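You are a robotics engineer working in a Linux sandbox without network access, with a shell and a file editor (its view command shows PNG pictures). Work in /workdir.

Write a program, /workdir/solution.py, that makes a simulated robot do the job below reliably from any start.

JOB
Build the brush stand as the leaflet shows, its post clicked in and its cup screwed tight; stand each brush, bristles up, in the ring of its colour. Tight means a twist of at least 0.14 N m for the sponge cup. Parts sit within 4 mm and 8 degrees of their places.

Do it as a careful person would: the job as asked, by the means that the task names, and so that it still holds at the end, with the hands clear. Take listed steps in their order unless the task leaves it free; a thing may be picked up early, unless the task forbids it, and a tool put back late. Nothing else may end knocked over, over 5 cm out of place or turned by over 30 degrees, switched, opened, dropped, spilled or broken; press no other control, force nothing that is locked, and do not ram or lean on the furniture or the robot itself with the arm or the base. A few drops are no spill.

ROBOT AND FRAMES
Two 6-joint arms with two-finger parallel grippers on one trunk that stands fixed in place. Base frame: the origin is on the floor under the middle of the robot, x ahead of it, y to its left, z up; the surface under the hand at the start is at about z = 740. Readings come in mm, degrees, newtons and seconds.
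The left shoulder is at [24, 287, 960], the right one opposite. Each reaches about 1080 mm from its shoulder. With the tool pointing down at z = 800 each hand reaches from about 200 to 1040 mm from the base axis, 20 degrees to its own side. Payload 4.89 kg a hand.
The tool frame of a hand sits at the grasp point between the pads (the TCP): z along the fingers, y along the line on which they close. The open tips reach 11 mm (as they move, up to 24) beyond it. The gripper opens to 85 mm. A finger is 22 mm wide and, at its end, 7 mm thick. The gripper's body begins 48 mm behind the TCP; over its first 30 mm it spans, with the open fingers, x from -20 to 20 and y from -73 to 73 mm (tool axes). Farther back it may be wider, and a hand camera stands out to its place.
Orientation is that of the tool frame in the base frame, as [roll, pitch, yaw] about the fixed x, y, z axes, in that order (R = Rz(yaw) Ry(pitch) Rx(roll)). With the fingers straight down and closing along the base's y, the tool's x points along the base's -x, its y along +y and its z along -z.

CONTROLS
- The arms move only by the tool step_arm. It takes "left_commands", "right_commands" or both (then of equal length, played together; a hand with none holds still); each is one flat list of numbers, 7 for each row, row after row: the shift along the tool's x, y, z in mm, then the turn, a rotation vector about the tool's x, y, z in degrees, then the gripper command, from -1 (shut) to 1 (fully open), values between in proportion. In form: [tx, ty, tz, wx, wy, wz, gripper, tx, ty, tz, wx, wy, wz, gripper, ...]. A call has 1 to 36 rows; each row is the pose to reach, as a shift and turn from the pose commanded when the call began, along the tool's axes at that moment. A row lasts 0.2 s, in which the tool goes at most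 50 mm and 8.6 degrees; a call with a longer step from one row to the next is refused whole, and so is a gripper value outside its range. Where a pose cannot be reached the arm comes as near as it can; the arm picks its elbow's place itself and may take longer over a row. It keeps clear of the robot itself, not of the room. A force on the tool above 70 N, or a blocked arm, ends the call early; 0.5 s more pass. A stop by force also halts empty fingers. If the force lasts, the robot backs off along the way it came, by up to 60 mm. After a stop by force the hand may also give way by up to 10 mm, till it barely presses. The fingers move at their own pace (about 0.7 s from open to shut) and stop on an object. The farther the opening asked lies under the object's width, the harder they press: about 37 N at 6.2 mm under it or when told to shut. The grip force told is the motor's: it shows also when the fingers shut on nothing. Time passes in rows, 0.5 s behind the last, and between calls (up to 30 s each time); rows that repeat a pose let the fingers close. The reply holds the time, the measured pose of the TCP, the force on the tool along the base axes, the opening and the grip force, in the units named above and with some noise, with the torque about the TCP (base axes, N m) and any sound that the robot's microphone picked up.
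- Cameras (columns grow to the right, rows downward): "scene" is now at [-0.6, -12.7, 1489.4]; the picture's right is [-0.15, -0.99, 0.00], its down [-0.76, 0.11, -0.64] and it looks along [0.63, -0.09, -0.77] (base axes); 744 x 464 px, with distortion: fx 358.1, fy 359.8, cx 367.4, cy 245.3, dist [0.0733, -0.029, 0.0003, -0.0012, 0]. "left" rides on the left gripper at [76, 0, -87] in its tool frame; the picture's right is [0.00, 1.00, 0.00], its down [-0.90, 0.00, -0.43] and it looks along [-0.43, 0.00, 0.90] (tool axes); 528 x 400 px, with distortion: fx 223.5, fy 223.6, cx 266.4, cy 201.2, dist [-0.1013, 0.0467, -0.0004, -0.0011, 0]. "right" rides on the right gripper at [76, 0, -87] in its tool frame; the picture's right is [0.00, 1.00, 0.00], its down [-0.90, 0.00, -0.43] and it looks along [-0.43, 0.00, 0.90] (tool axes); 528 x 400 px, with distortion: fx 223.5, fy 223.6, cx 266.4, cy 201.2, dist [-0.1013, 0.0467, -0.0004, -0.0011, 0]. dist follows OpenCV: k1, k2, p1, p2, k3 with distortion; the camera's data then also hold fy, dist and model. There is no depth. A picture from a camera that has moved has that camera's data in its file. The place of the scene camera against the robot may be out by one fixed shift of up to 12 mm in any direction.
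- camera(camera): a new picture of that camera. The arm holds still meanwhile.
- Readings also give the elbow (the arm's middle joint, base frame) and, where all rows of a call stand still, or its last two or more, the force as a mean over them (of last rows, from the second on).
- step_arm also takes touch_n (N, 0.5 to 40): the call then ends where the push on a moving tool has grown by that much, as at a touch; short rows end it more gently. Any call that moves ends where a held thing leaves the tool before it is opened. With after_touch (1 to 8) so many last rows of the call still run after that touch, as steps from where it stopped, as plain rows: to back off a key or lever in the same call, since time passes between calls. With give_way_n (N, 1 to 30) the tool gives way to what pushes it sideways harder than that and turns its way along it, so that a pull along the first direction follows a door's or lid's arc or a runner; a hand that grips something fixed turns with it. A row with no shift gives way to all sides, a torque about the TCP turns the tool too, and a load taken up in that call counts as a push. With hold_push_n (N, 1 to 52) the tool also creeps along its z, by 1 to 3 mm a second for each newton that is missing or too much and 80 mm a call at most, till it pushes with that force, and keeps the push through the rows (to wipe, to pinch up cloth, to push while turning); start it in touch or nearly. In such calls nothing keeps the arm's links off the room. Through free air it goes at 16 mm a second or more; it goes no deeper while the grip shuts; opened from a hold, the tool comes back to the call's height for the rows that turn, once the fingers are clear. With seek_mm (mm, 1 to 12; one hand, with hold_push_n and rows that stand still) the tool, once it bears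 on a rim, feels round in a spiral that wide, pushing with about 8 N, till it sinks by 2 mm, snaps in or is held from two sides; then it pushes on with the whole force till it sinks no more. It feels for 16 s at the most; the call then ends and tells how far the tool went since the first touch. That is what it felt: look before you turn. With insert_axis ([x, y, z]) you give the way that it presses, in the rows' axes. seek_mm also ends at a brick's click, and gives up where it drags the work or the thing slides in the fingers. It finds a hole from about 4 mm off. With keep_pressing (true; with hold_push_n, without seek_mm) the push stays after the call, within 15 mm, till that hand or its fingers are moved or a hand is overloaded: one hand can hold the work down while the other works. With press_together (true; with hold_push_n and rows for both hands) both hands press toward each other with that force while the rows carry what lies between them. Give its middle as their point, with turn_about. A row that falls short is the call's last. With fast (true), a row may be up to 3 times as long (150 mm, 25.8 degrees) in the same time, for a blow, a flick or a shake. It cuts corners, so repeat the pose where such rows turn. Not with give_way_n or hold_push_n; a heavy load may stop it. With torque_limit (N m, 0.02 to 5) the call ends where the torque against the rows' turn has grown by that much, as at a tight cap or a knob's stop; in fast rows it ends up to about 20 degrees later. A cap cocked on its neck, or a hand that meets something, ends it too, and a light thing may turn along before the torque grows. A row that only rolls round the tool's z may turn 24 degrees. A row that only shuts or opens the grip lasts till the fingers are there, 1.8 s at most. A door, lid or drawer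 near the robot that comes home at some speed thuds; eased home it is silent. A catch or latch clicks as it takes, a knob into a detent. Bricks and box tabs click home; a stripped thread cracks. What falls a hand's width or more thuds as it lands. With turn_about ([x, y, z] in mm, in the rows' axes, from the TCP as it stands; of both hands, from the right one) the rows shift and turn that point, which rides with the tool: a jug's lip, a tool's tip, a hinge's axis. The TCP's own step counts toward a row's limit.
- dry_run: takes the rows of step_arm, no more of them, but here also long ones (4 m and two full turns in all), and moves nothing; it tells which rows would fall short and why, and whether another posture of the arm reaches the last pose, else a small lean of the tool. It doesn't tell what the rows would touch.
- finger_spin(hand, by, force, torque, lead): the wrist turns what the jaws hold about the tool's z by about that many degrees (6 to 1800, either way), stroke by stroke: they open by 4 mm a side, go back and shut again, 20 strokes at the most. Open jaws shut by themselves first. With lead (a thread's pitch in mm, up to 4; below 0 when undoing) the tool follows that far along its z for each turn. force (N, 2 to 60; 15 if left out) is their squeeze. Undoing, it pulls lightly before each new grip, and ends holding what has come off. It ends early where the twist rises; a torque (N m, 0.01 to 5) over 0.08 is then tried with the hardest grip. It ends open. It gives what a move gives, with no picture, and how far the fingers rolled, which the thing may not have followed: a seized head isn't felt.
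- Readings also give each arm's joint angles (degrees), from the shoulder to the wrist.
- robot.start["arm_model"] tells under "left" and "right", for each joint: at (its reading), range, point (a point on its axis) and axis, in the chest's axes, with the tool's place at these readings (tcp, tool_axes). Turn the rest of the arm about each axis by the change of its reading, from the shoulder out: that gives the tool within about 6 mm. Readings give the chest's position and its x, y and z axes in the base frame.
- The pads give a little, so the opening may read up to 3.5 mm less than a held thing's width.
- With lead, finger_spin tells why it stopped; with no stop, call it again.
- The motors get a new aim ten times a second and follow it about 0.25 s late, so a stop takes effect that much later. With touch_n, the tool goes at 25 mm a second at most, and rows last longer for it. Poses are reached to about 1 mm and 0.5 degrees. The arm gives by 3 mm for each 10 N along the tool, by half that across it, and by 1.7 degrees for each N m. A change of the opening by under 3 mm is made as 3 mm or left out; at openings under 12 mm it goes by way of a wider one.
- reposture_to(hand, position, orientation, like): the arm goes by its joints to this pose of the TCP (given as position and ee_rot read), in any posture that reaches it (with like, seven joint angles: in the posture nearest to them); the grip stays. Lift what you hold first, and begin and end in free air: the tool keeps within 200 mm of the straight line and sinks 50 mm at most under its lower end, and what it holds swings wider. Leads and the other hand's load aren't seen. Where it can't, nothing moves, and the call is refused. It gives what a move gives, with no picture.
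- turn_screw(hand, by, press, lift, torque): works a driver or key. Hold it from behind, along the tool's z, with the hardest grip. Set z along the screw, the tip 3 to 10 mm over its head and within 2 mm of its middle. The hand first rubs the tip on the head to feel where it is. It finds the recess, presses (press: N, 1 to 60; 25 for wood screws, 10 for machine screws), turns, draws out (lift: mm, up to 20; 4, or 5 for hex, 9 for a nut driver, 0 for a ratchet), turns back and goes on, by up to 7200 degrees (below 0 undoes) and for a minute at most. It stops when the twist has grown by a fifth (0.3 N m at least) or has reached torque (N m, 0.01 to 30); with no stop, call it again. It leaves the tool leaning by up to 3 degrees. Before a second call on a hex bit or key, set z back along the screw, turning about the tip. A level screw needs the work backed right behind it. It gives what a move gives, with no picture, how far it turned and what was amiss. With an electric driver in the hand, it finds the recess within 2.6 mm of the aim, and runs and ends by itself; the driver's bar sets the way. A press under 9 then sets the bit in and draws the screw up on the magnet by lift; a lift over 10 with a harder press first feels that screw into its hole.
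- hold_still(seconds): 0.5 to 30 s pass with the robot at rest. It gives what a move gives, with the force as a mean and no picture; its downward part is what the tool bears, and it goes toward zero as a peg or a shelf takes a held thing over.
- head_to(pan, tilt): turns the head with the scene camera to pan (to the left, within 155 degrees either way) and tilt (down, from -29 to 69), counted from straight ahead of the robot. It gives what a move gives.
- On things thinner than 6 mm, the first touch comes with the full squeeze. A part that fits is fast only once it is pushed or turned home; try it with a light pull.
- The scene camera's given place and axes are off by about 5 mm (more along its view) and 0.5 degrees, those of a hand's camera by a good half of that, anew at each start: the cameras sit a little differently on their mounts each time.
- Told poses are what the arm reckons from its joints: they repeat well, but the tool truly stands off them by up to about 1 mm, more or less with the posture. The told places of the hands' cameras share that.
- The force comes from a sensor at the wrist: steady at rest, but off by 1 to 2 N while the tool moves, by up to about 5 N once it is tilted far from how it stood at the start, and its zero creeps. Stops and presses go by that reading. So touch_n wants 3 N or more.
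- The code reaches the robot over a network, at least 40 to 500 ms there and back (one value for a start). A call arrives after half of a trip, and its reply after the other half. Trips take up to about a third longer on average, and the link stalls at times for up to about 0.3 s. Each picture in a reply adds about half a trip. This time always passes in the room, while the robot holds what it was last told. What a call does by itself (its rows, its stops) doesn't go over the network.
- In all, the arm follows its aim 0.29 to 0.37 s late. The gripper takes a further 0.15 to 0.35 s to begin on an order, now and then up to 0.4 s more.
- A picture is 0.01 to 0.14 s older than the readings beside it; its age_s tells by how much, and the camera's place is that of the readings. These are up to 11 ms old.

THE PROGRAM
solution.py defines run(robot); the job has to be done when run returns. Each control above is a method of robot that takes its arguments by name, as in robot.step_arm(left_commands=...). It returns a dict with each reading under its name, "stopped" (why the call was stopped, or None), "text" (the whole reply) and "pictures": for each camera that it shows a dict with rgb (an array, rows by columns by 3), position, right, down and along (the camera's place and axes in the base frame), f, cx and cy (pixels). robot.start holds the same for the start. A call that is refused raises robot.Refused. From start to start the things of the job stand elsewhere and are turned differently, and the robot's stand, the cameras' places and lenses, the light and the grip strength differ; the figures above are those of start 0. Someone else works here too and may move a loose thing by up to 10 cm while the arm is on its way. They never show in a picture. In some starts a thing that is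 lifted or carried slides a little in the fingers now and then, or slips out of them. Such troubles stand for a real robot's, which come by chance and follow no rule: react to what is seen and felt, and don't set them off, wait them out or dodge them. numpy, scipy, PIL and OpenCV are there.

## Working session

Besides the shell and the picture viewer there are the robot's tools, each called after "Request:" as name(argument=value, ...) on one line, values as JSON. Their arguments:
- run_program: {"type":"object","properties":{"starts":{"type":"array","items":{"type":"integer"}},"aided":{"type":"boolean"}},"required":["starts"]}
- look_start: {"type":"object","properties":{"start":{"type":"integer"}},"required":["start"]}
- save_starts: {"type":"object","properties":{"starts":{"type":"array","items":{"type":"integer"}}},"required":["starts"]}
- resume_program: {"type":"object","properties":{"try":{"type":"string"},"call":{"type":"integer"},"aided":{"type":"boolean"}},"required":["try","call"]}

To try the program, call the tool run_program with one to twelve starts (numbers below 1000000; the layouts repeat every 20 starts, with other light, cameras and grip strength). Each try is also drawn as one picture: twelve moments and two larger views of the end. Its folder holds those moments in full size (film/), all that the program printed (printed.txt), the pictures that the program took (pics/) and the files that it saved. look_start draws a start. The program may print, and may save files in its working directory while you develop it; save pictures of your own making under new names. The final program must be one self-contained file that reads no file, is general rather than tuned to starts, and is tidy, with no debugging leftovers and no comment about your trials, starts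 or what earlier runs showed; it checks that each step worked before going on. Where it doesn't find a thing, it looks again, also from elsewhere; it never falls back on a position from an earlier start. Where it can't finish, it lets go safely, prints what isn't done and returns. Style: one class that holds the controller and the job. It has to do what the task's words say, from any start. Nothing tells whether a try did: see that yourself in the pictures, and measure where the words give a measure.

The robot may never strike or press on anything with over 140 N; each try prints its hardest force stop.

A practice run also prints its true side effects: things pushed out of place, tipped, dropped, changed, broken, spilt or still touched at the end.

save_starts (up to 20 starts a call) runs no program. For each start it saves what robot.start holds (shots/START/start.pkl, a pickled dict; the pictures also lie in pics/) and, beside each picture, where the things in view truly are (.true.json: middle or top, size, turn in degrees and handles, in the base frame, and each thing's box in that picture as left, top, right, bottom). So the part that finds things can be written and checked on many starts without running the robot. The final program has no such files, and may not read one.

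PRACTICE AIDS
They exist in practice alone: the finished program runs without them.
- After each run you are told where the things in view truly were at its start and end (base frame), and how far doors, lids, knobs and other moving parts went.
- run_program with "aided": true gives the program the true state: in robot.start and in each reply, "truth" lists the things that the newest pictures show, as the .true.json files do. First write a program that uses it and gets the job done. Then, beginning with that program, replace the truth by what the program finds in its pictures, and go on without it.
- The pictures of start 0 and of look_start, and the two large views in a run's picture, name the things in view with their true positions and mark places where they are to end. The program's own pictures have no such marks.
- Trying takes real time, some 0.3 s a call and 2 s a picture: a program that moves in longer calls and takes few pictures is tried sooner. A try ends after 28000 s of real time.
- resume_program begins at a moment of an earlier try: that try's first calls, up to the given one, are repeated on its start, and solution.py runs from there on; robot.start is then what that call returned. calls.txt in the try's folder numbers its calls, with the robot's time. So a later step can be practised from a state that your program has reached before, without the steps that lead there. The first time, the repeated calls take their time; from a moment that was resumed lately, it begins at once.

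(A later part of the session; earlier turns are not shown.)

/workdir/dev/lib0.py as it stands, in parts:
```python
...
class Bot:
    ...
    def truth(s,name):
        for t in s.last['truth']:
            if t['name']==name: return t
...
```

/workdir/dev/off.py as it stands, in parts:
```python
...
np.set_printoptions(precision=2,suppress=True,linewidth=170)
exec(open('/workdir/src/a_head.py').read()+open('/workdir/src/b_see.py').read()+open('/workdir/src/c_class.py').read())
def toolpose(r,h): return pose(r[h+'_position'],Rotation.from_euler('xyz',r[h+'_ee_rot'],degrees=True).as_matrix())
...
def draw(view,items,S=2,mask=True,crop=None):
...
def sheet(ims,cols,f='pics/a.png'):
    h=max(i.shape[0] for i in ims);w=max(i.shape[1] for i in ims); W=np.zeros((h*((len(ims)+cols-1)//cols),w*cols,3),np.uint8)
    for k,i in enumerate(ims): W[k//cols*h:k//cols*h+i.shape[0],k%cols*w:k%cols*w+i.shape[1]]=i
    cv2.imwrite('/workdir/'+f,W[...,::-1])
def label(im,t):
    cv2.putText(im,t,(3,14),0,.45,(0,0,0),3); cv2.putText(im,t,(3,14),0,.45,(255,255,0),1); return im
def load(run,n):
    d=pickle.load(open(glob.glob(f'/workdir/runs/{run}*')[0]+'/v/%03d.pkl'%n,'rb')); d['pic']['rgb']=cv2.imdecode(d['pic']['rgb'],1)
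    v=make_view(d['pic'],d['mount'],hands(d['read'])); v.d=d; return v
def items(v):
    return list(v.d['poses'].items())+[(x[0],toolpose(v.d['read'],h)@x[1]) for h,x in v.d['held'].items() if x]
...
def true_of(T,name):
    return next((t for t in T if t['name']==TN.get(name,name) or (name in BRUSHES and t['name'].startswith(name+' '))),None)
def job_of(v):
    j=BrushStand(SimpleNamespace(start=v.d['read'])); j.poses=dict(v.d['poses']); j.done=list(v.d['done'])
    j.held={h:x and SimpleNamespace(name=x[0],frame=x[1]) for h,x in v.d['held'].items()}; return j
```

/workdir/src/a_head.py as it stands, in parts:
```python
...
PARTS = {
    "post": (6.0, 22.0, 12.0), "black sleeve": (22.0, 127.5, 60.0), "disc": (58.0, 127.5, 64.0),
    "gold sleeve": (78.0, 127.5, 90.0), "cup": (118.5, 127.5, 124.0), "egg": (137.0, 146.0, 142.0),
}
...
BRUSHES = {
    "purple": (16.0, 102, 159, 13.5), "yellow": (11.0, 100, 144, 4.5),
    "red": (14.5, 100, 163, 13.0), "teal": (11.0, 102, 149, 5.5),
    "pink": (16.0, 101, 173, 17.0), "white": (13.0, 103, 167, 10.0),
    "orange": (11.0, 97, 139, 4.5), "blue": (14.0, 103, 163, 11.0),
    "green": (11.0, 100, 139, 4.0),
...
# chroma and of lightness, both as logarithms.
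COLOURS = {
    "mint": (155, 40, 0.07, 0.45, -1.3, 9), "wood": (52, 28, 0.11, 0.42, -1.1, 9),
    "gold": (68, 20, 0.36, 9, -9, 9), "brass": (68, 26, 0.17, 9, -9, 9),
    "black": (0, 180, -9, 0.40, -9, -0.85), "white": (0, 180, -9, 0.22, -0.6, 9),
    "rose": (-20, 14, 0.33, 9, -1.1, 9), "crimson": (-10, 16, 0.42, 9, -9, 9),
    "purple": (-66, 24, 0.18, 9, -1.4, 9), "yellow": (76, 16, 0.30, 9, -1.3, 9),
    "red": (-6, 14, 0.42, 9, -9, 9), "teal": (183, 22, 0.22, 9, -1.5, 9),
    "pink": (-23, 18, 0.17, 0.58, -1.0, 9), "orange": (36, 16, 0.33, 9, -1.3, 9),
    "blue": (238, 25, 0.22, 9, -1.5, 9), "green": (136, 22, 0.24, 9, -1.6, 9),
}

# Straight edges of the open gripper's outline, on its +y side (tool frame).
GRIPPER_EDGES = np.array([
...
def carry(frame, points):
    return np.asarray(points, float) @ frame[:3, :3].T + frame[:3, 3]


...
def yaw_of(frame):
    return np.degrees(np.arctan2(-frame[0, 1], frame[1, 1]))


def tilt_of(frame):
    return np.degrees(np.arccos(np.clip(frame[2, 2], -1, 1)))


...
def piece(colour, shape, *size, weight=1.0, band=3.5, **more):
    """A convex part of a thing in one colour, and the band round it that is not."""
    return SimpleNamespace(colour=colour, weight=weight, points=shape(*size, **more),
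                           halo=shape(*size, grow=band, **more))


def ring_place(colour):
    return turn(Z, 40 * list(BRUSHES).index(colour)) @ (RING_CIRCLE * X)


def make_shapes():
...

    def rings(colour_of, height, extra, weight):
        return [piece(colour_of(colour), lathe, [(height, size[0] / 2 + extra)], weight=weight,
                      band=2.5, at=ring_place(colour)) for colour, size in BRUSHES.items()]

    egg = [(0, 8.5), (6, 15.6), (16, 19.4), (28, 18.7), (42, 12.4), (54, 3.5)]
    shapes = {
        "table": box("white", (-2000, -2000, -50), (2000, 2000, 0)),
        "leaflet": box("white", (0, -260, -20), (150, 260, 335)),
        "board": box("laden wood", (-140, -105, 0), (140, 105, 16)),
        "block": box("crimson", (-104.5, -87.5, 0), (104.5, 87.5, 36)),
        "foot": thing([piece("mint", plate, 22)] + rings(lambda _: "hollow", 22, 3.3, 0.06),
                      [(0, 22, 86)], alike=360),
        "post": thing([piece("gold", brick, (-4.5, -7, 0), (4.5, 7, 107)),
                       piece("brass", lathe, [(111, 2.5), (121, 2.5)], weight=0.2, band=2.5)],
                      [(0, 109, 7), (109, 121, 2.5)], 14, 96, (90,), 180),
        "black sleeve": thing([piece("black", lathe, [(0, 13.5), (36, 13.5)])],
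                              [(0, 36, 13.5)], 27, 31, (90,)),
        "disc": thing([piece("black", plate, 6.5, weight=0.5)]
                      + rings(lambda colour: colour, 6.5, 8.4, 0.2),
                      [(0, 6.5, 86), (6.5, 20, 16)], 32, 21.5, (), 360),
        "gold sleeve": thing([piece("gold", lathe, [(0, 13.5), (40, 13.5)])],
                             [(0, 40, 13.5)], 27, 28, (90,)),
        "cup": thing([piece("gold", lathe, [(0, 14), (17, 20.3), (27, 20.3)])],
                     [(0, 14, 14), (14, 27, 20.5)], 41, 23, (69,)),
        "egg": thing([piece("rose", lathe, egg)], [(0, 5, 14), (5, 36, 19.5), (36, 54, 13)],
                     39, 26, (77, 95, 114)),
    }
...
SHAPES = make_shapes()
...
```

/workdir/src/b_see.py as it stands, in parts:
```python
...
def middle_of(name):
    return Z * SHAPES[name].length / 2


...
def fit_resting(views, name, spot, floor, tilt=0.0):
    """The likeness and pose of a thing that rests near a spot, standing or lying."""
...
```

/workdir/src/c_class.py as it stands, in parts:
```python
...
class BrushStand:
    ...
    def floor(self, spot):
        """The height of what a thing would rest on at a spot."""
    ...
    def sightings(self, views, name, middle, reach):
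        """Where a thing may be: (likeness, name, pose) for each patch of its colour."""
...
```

View /workdir/pics/a.png

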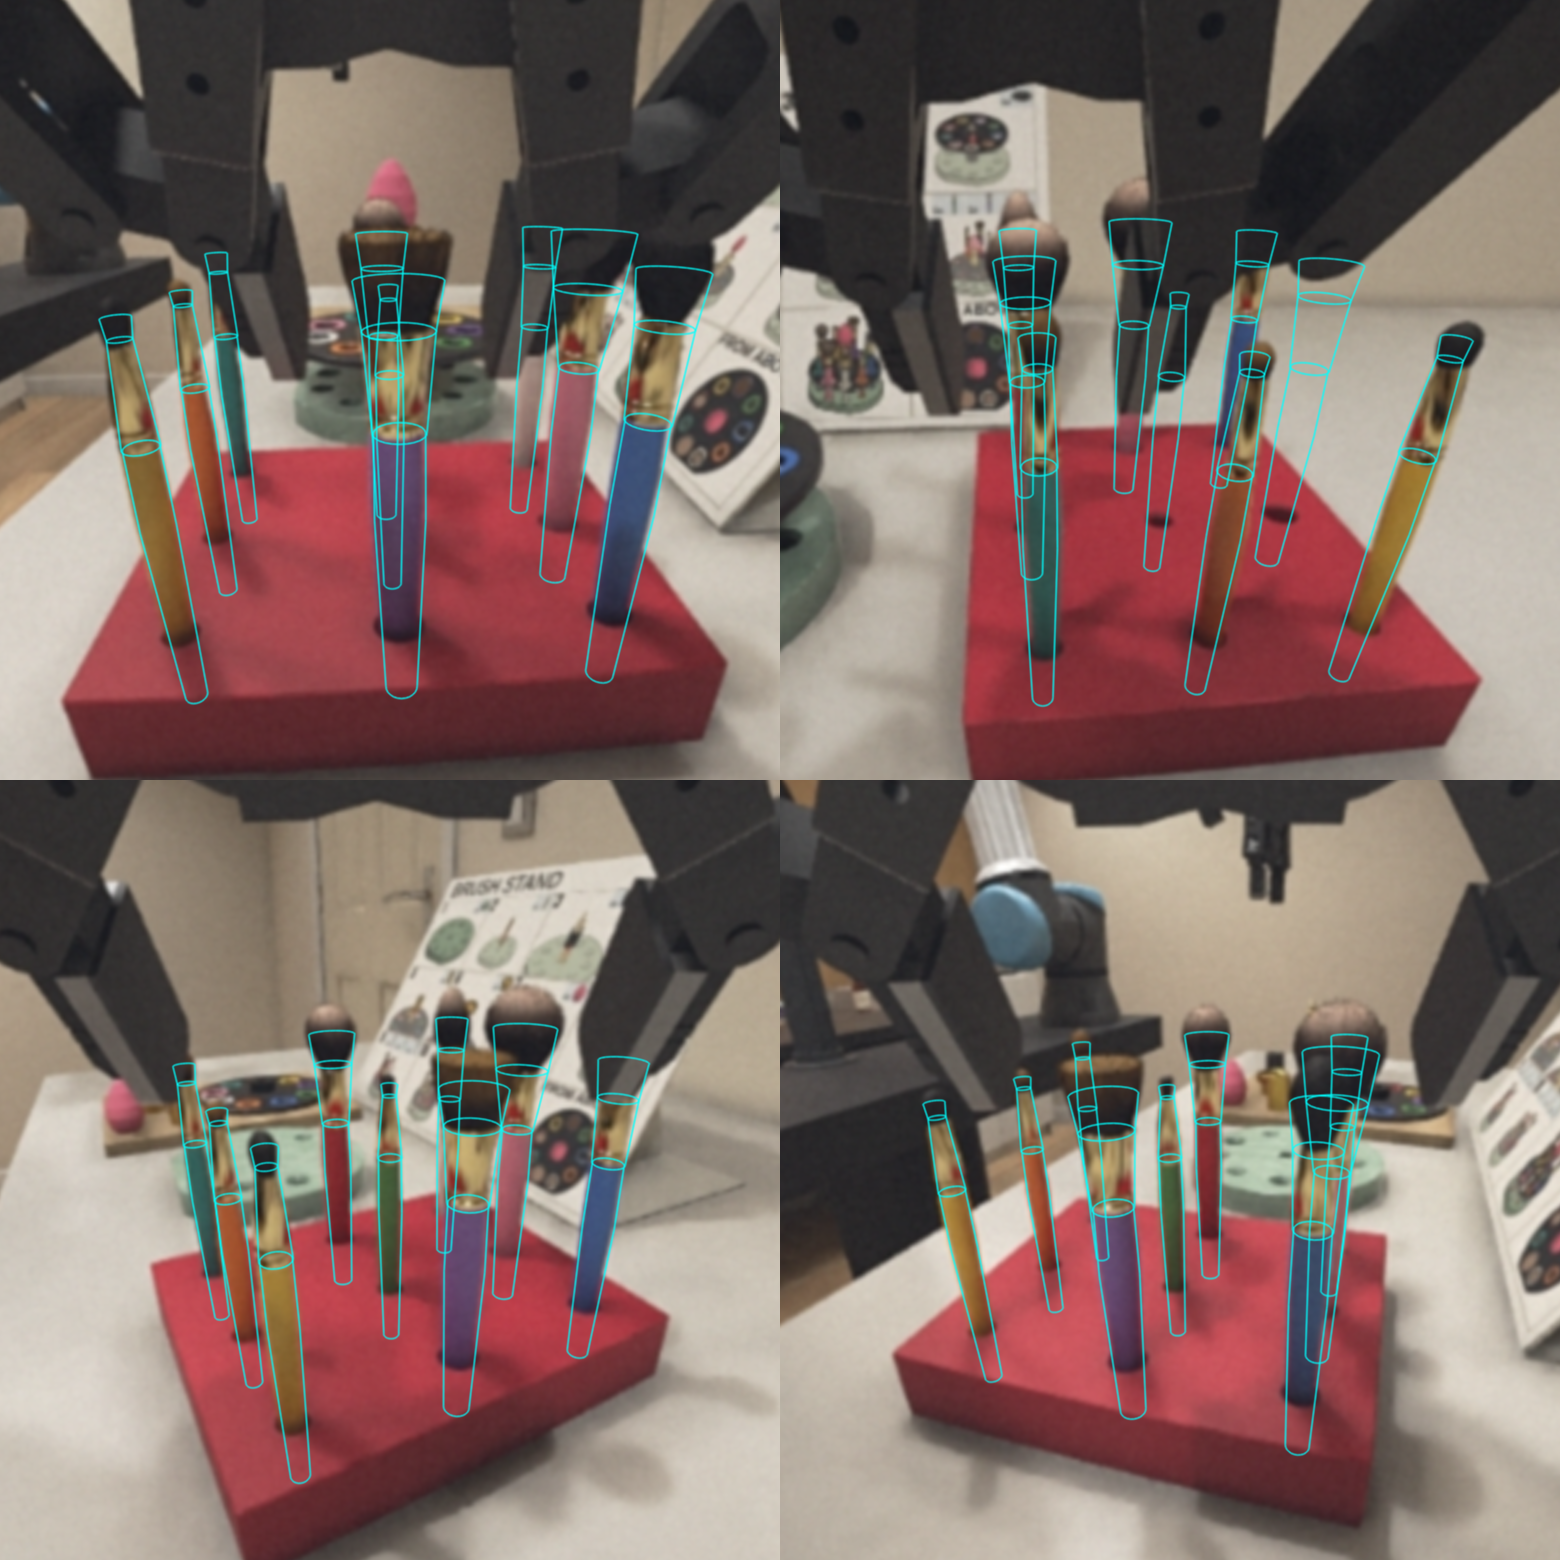

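```bash
cd /workdir && python3 - <<'EOF'
s=open('src/a_head.py').read()
a=s.index('COLOURS = {'); b=s.index('# Straight edges of the open')
s=s[:a]+'''COLOURS = {
    "mint": (155, 40, 0.07, 0.45, -1.3, 9), "wood": (52, 28, 0.11, 0.42, -1.1, 9),
    "gold": (68, 20, 0.36, 9, -9, 9), "brass": (68, 26, 0.17, 9, -9, 9),
    "black": (0, 180, -9, 0.40, -9, -0.85), "white": (0, 180, -9, 0.24, -0.85, 9),
    "rose": (-20, 14, 0.33, 9, -1.1, 9), "crimson": (-10, 16, 0.42, 9, -9, 9),
    "purple": (-62, 24, 0.27, 9, -1.4, 9), "yellow": (72, 17, 0.40, 9, -1.3, 9),
    "red": (-7, 13, 0.50, 9, -9, 9), "teal": (183, 24, 0.24, 9, -1.5, 9),
    "pink": (-22, 16, 0.20, 0.72, -1.0, 9), "orange": (36, 17, 0.40, 9, -1.3, 9),
    "blue": (240, 25, 0.28, 9, -1.5, 9), "green": (130, 28, 0.25, 9, -1.6, 9),
}

'''+s[b:]
s=s.replace('''    def rings(colour_of, height, extra, weight):
        return [piece(colour_of(colour), lathe, [(height, size[0] / 2 + extra)], weight=weight,
                      band=2.5, at=ring_place(colour)) for colour, size in BRUSHES.items()]''','''    def rings(colour_of, height, extra, **more):
        return [piece(colour_of(colour), lathe, [(height, size[0] / 2 + extra)],
                      at=ring_place(colour), **more) for colour, size in BRUSHES.items()]''')
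s=s.replace('22, 3.3, 0.06)','22, 3.3, weight=0.06)').replace('6.5, 8.4, 0.2)','6.5, 8.4, weight=0.2, band=7)')
open('src/a_head.py','w').write(s)
EOF
cat > dev/t5.py <<'EOF'
exec(open('/workdir/dev/off.py').read())
SEEN=0.2; ims=[]
for s in (4,5,8,9,10,17,21,35):
    run=f'011_start{s}'; T=[t for t,_ in pickle.load(open(f'runs/{run}/truth.pkl','rb')).values()]
    vs=[load(run,n) for n in range(7,11)]; rest=[load(run,n) for n in range(11,len(glob.glob(f'runs/{run}/v/*'))+1)]
    j=job_of(rest[0]); print('--',s)
    for n in PARTS:
        t=true_of(T,n); f=sorted(j.sightings(vs,n,j.poses['board'][:3,3],(300,280)),key=lambda o:-o[0])
        print('  ',n[:5].ljust(5),'t',t['tilt'],*['%.2f(%d,t%d)'%(q,np.linalg.norm(carry(F,middle_of(n))-t['centre']),tilt_of(F)) for q,_,F in f[:5]],end=' ')
        cv=[v for v in rest if v.d['tag']=='close '+n]
        if cv:
            fl=j.floor(t['centre']); r=[fit_resting(cv,n,np.array(t['centre']),fl,tl) for tl in (0,)+SHAPES[n].tilts]
            q,F=max(r,key=lambda o:o[0]); print('| close',*['%.2f'%q for q,_ in r],carry(F,middle_of(n))-t['centre'],round(yaw_of(F)),t['yaw'],end='')
            if t['tilt']>5: ims+=[label(draw(v,[(n,F)],S=3,mask=False,crop=(np.array(t['centre']),40)),f'{s} {n}') for v in cv]
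        print()
sheet(ims,6)
EOF
python3 dev/t5.py
```

```text
-- 4
   post  t 0 0.61(0,t0) 
   black t 0 0.74(0,t0) 0.59(5,t89) 0.37(86,t89) 0.36(102,t89) 0.35(136,t89) 
   disc  t 0 0.54(4,t0) 
   gold  t 0 0.61(1,t0) 0.52(213,t0) 0.49(222,t89) 0.42(7,t89) 0.37(183,t0) 
   cup   t 68 0.63(1,t69) 0.56(5,t0) 0.44(216,t69) 0.37(244,t0) 0.37(246,t0) | close 0.63 0.73 [ 0.46 -0.19 -0.09] 98 -165.0
   egg   t 0 0.90(0,t0) 0.79(11,t114) 0.76(8,t77) 0.76(10,t95) 0.32(124,t114) 
-- 5
   post  t 0 0.63(0,t0) 0.21(60,t0) 
   black t 0 0.69(0,t0) 0.51(4,t89) 0.40(157,t89) 0.35(214,t89) 0.34(185,t89) 
   disc  t 0 0.55(4,t0) 
   gold  t 0 0.58(1,t0) 0.56(104,t89) 0.52(104,t0) 0.41(191,t89) 0.38(184,t0) 
   cup   t 0 0.89(0,t0) 0.74(6,t69) 0.44(219,t69) 0.43(105,t69) 0.36(217,t0) | close 0.90 0.78 [0.  0.  0.5] 0 -81.0
   egg   t 0 0.88(1,t0) 0.74(9,t77) 0.74(12,t95) 0.74(12,t114) 0.30(212,t0) 
-- 8
   post  t 0 0.63(1,t0) 
   black t 90 0.62(0,t89) 0.39(167,t89) 0.39(184,t89) 0.37(229,t89) 0.33(185,t0) | close 0.41 0.75 [ 0.35 -0.44  0.5 ] 0 90.0
   disc  t 0 0.52(3,t0) 
   gold  t 0 0.62(0,t0) 0.54(76,t89) 0.51(73,t0) 0.43(154,t0) 0.41(157,t89) 
   cup   t 0 0.90(1,t0) 0.72(5,t69) 0.42(78,t69) 0.41(110,t69) 0.39(110,t0) | close 0.91 0.72 [ 0.62 -1.05  0.5 ] 0 -11.0
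   egg   t 0 0.88(1,t0) 0.75(11,t114) 0.75(10,t95) 0.73(8,t77) 0.25(267,t114) 
-- 9
   post  t 0 0.63(1,t0) 
   black t 0 0.66(1,t0) 0.45(306,t89) 0.41(313,t0) 0.37(145,t89) 0.34(157,t0) 
   disc  t 0 0.54(6,t0) 
   gold  t 90 0.61(3,t89) 0.54(97,t89) 0.52(93,t0) 0.45(255,t89) 0.39(257,t0) | close 0.48 0.82 [-0.4  -0.91 -0.5 ] 169 81.0
   cup   t 0 0.90(1,t0) 0.74(6,t69) 0.49(95,t69) 0.39(176,t0) 0.39(173,t0) | close 0.91 0.81 [-1.34 -0.54  0.5 ] 0 -88.0
   egg   t 0 0.90(1,t0) 0.77(12,t114) 0.76(11,t95) 0.75(9,t77) 0.24(135,t0) 
-- 10
   post  t 0 0.60(0,t0) 
   black t 0 0.69(1,t0) 0.50(4,t89) 0.39(81,t89) 0.36(178,t89) 0.35(82,t0) 
   disc  t 0 0.54(5,t0) 
   gold  t 0 0.66(1,t0) 0.54(72,t0) 0.53(69,t89) 0.45(6,t89) 0.37(183,t0) 
   cup   t 0 0.89(1,t0) 0.77(5,t69) 0.48(74,t69) 0.37(177,t0) 0.37(177,t0) | close 0.91 0.78 [-1.25  0.29  0.5 ] 0 -89.0
   egg   t 113 0.89(2,t114) 0.89(1,t95) 0.87(4,t77) 0.78(13,t0) 0.25(201,t0) | close 0.61 0.75 0.85 0.90 [ 0.57 -0.23  0.49] 172 -94.0
-- 17
   post  t 0 0.63(2,t0) 0.23(99,t0) 
   black t 0 0.83(1,t0) 0.62(6,t89) 0.39(248,t89) 0.38(58,t89) 0.36(59,t0) 
   disc  t 0 0.52(4,t0) 
   gold  t 0 0.75(1,t0) 0.44(6,t89) 0.41(178,t89) 0.39(171,t0) 0.38(176,t89) 
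   cup   t 0 0.55(135,t0) 0.54(137,t69) 0.40(2,t0) 0.39(240,t69) 0.39(233,t0) | close 0.85 0.70 [ 1.83 -1.65  0.5 ] 0 108.0
   egg   t 98 0.91(1,t95) 0.88(4,t77) 0.82(1,t114) 0.73(13,t0) 0.23(199,t0) | close 0.50 0.74 0.86 0.82 [ 1.2  -1.32  0.72] -178 75.0
-- 21
   post  t 0 0.60(1,t0) 0.22(84,t0) 
   black t 0 0.65(0,t0) 0.37(123,t89) 0.35(168,t89) 0.34(196,t89) 0.34(126,t0) 
   disc  t 0 0.52(5,t0) 
   gold  t 0 0.68(1,t0) 0.52(137,t0) 0.48(7,t89) 0.47(148,t89) 0.43(178,t89) 
   cup   t 69 0.67(2,t69) 0.57(5,t0) 0.46(142,t69) 0.38(250,t0) 0.38(250,t0) | close 0.65 0.73 [-1.75  0.15 -0.09] 117 44.0
   egg   t 0 0.89(1,t0) 0.78(11,t114) 0.76(10,t95) 0.75(8,t77) 0.29(137,t114) 
-- 35
   post  t 0 0.65(0,t0) 
   black t 0 0.65(0,t0) 0.44(5,t89) 0.35(151,t0) 0.34(193,t89) 0.34(82,t0) 
   disc  t 0 0.54(4,t0) 
   gold  t 0 0.67(1,t0) 0.45(7,t89) 0.40(102,t0) 0.40(104,t89) 0.38(183,t0) 
   cup   t 0 0.70(0,t0) 0.58(6,t69) 0.53(103,t69) 0.38(218,t0) 0.38(218,t0) | close 0.91 0.81 [-0.18  0.09  0.5 ] 0 93.0
   egg   t 77 0.90(0,t77) 0.84(3,t95) 0.83(4,t114) 0.73(11,t0) | close 0.58 0.86 0.84 0.79 [-0.08 -0.03  0.38] -172 -79.0
```

View /workdir/pics/a.png

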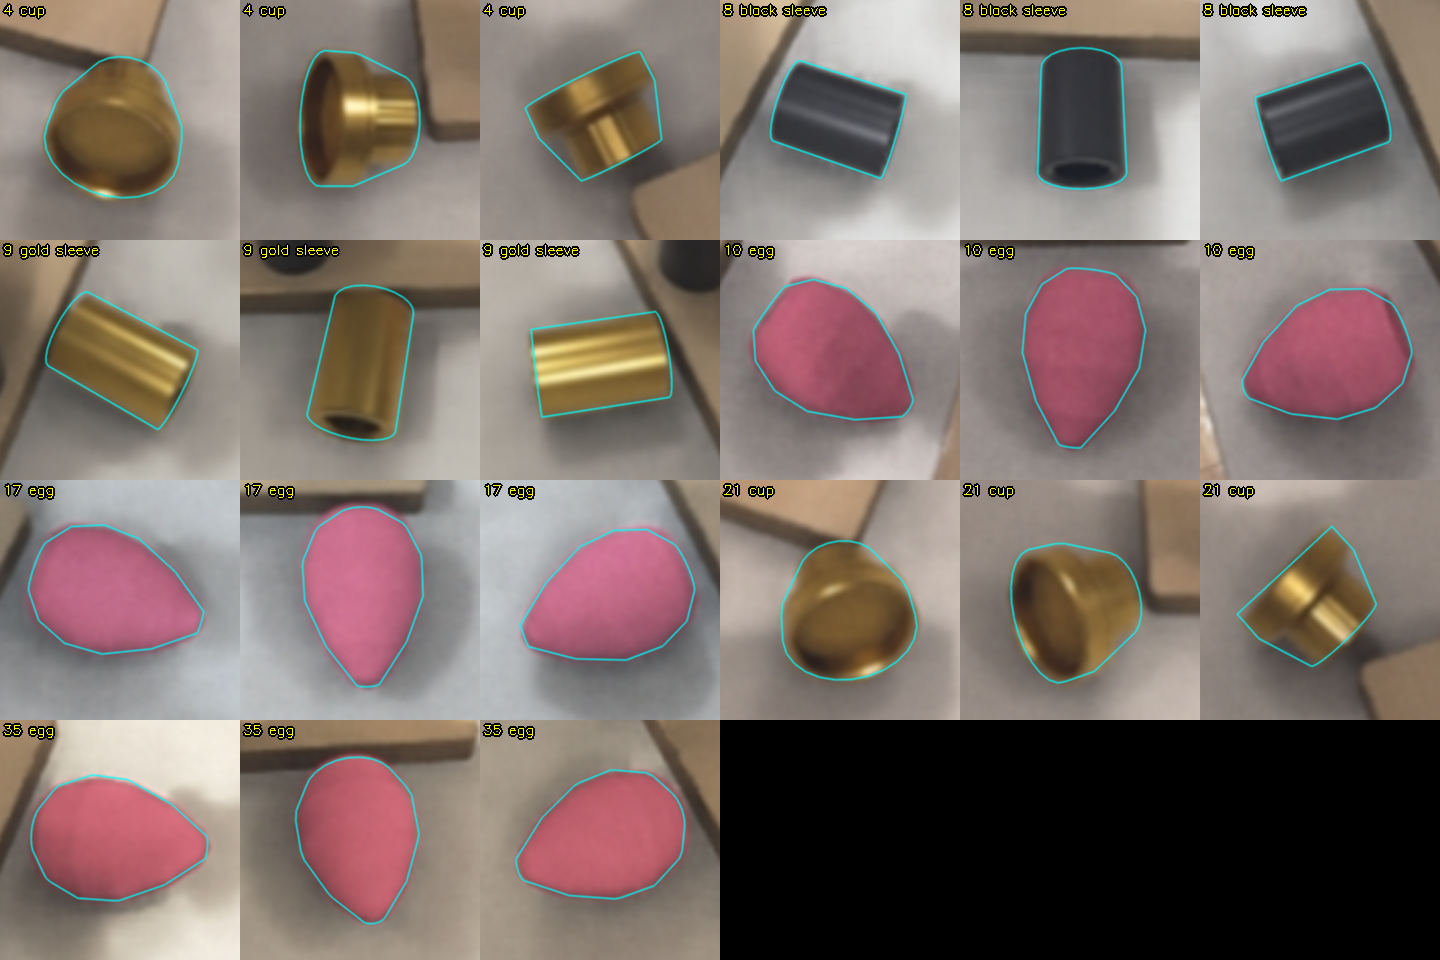

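```bash
cd /workdir && cat build.sh && wc -l src/* dev/*
```

```text
#!/bin/bash
cd /workdir
cat src/a_head.py src/b_see.py src/c_class.py > solution.py
if [ -n "$1" ]; then cat dev/wrap.py >> solution.py; fi
if [ -n "$2" ]; then cat dev/$2.py >> solution.py; fi
python3 -m py_compile solution.py && wc -l solution.py
  375 src/a_head.py
  280 src/b_see.py
  281 src/c_class.py
    1 dev/E.npy
    3 dev/cal0.npy
   39 dev/cam.py
   11 dev/e1.py
   24 dev/e2.py
   32 dev/e3.py
   23 dev/e4.py
   70 dev/lib0.py
   11 dev/m1.py
   31 dev/m2.py
   17 dev/m3.py
   12 dev/m4.py
   71 dev/m5.py
   40 dev/m6.py
   18 dev/mont.py
   34 dev/off.py
    7 dev/show.py
   14 dev/t1.py
   12 dev/t2.py
   18 dev/t3.py
   21 dev/t4.py
   16 dev/t5.py
   70 dev/wrap.py
 1531 total
```

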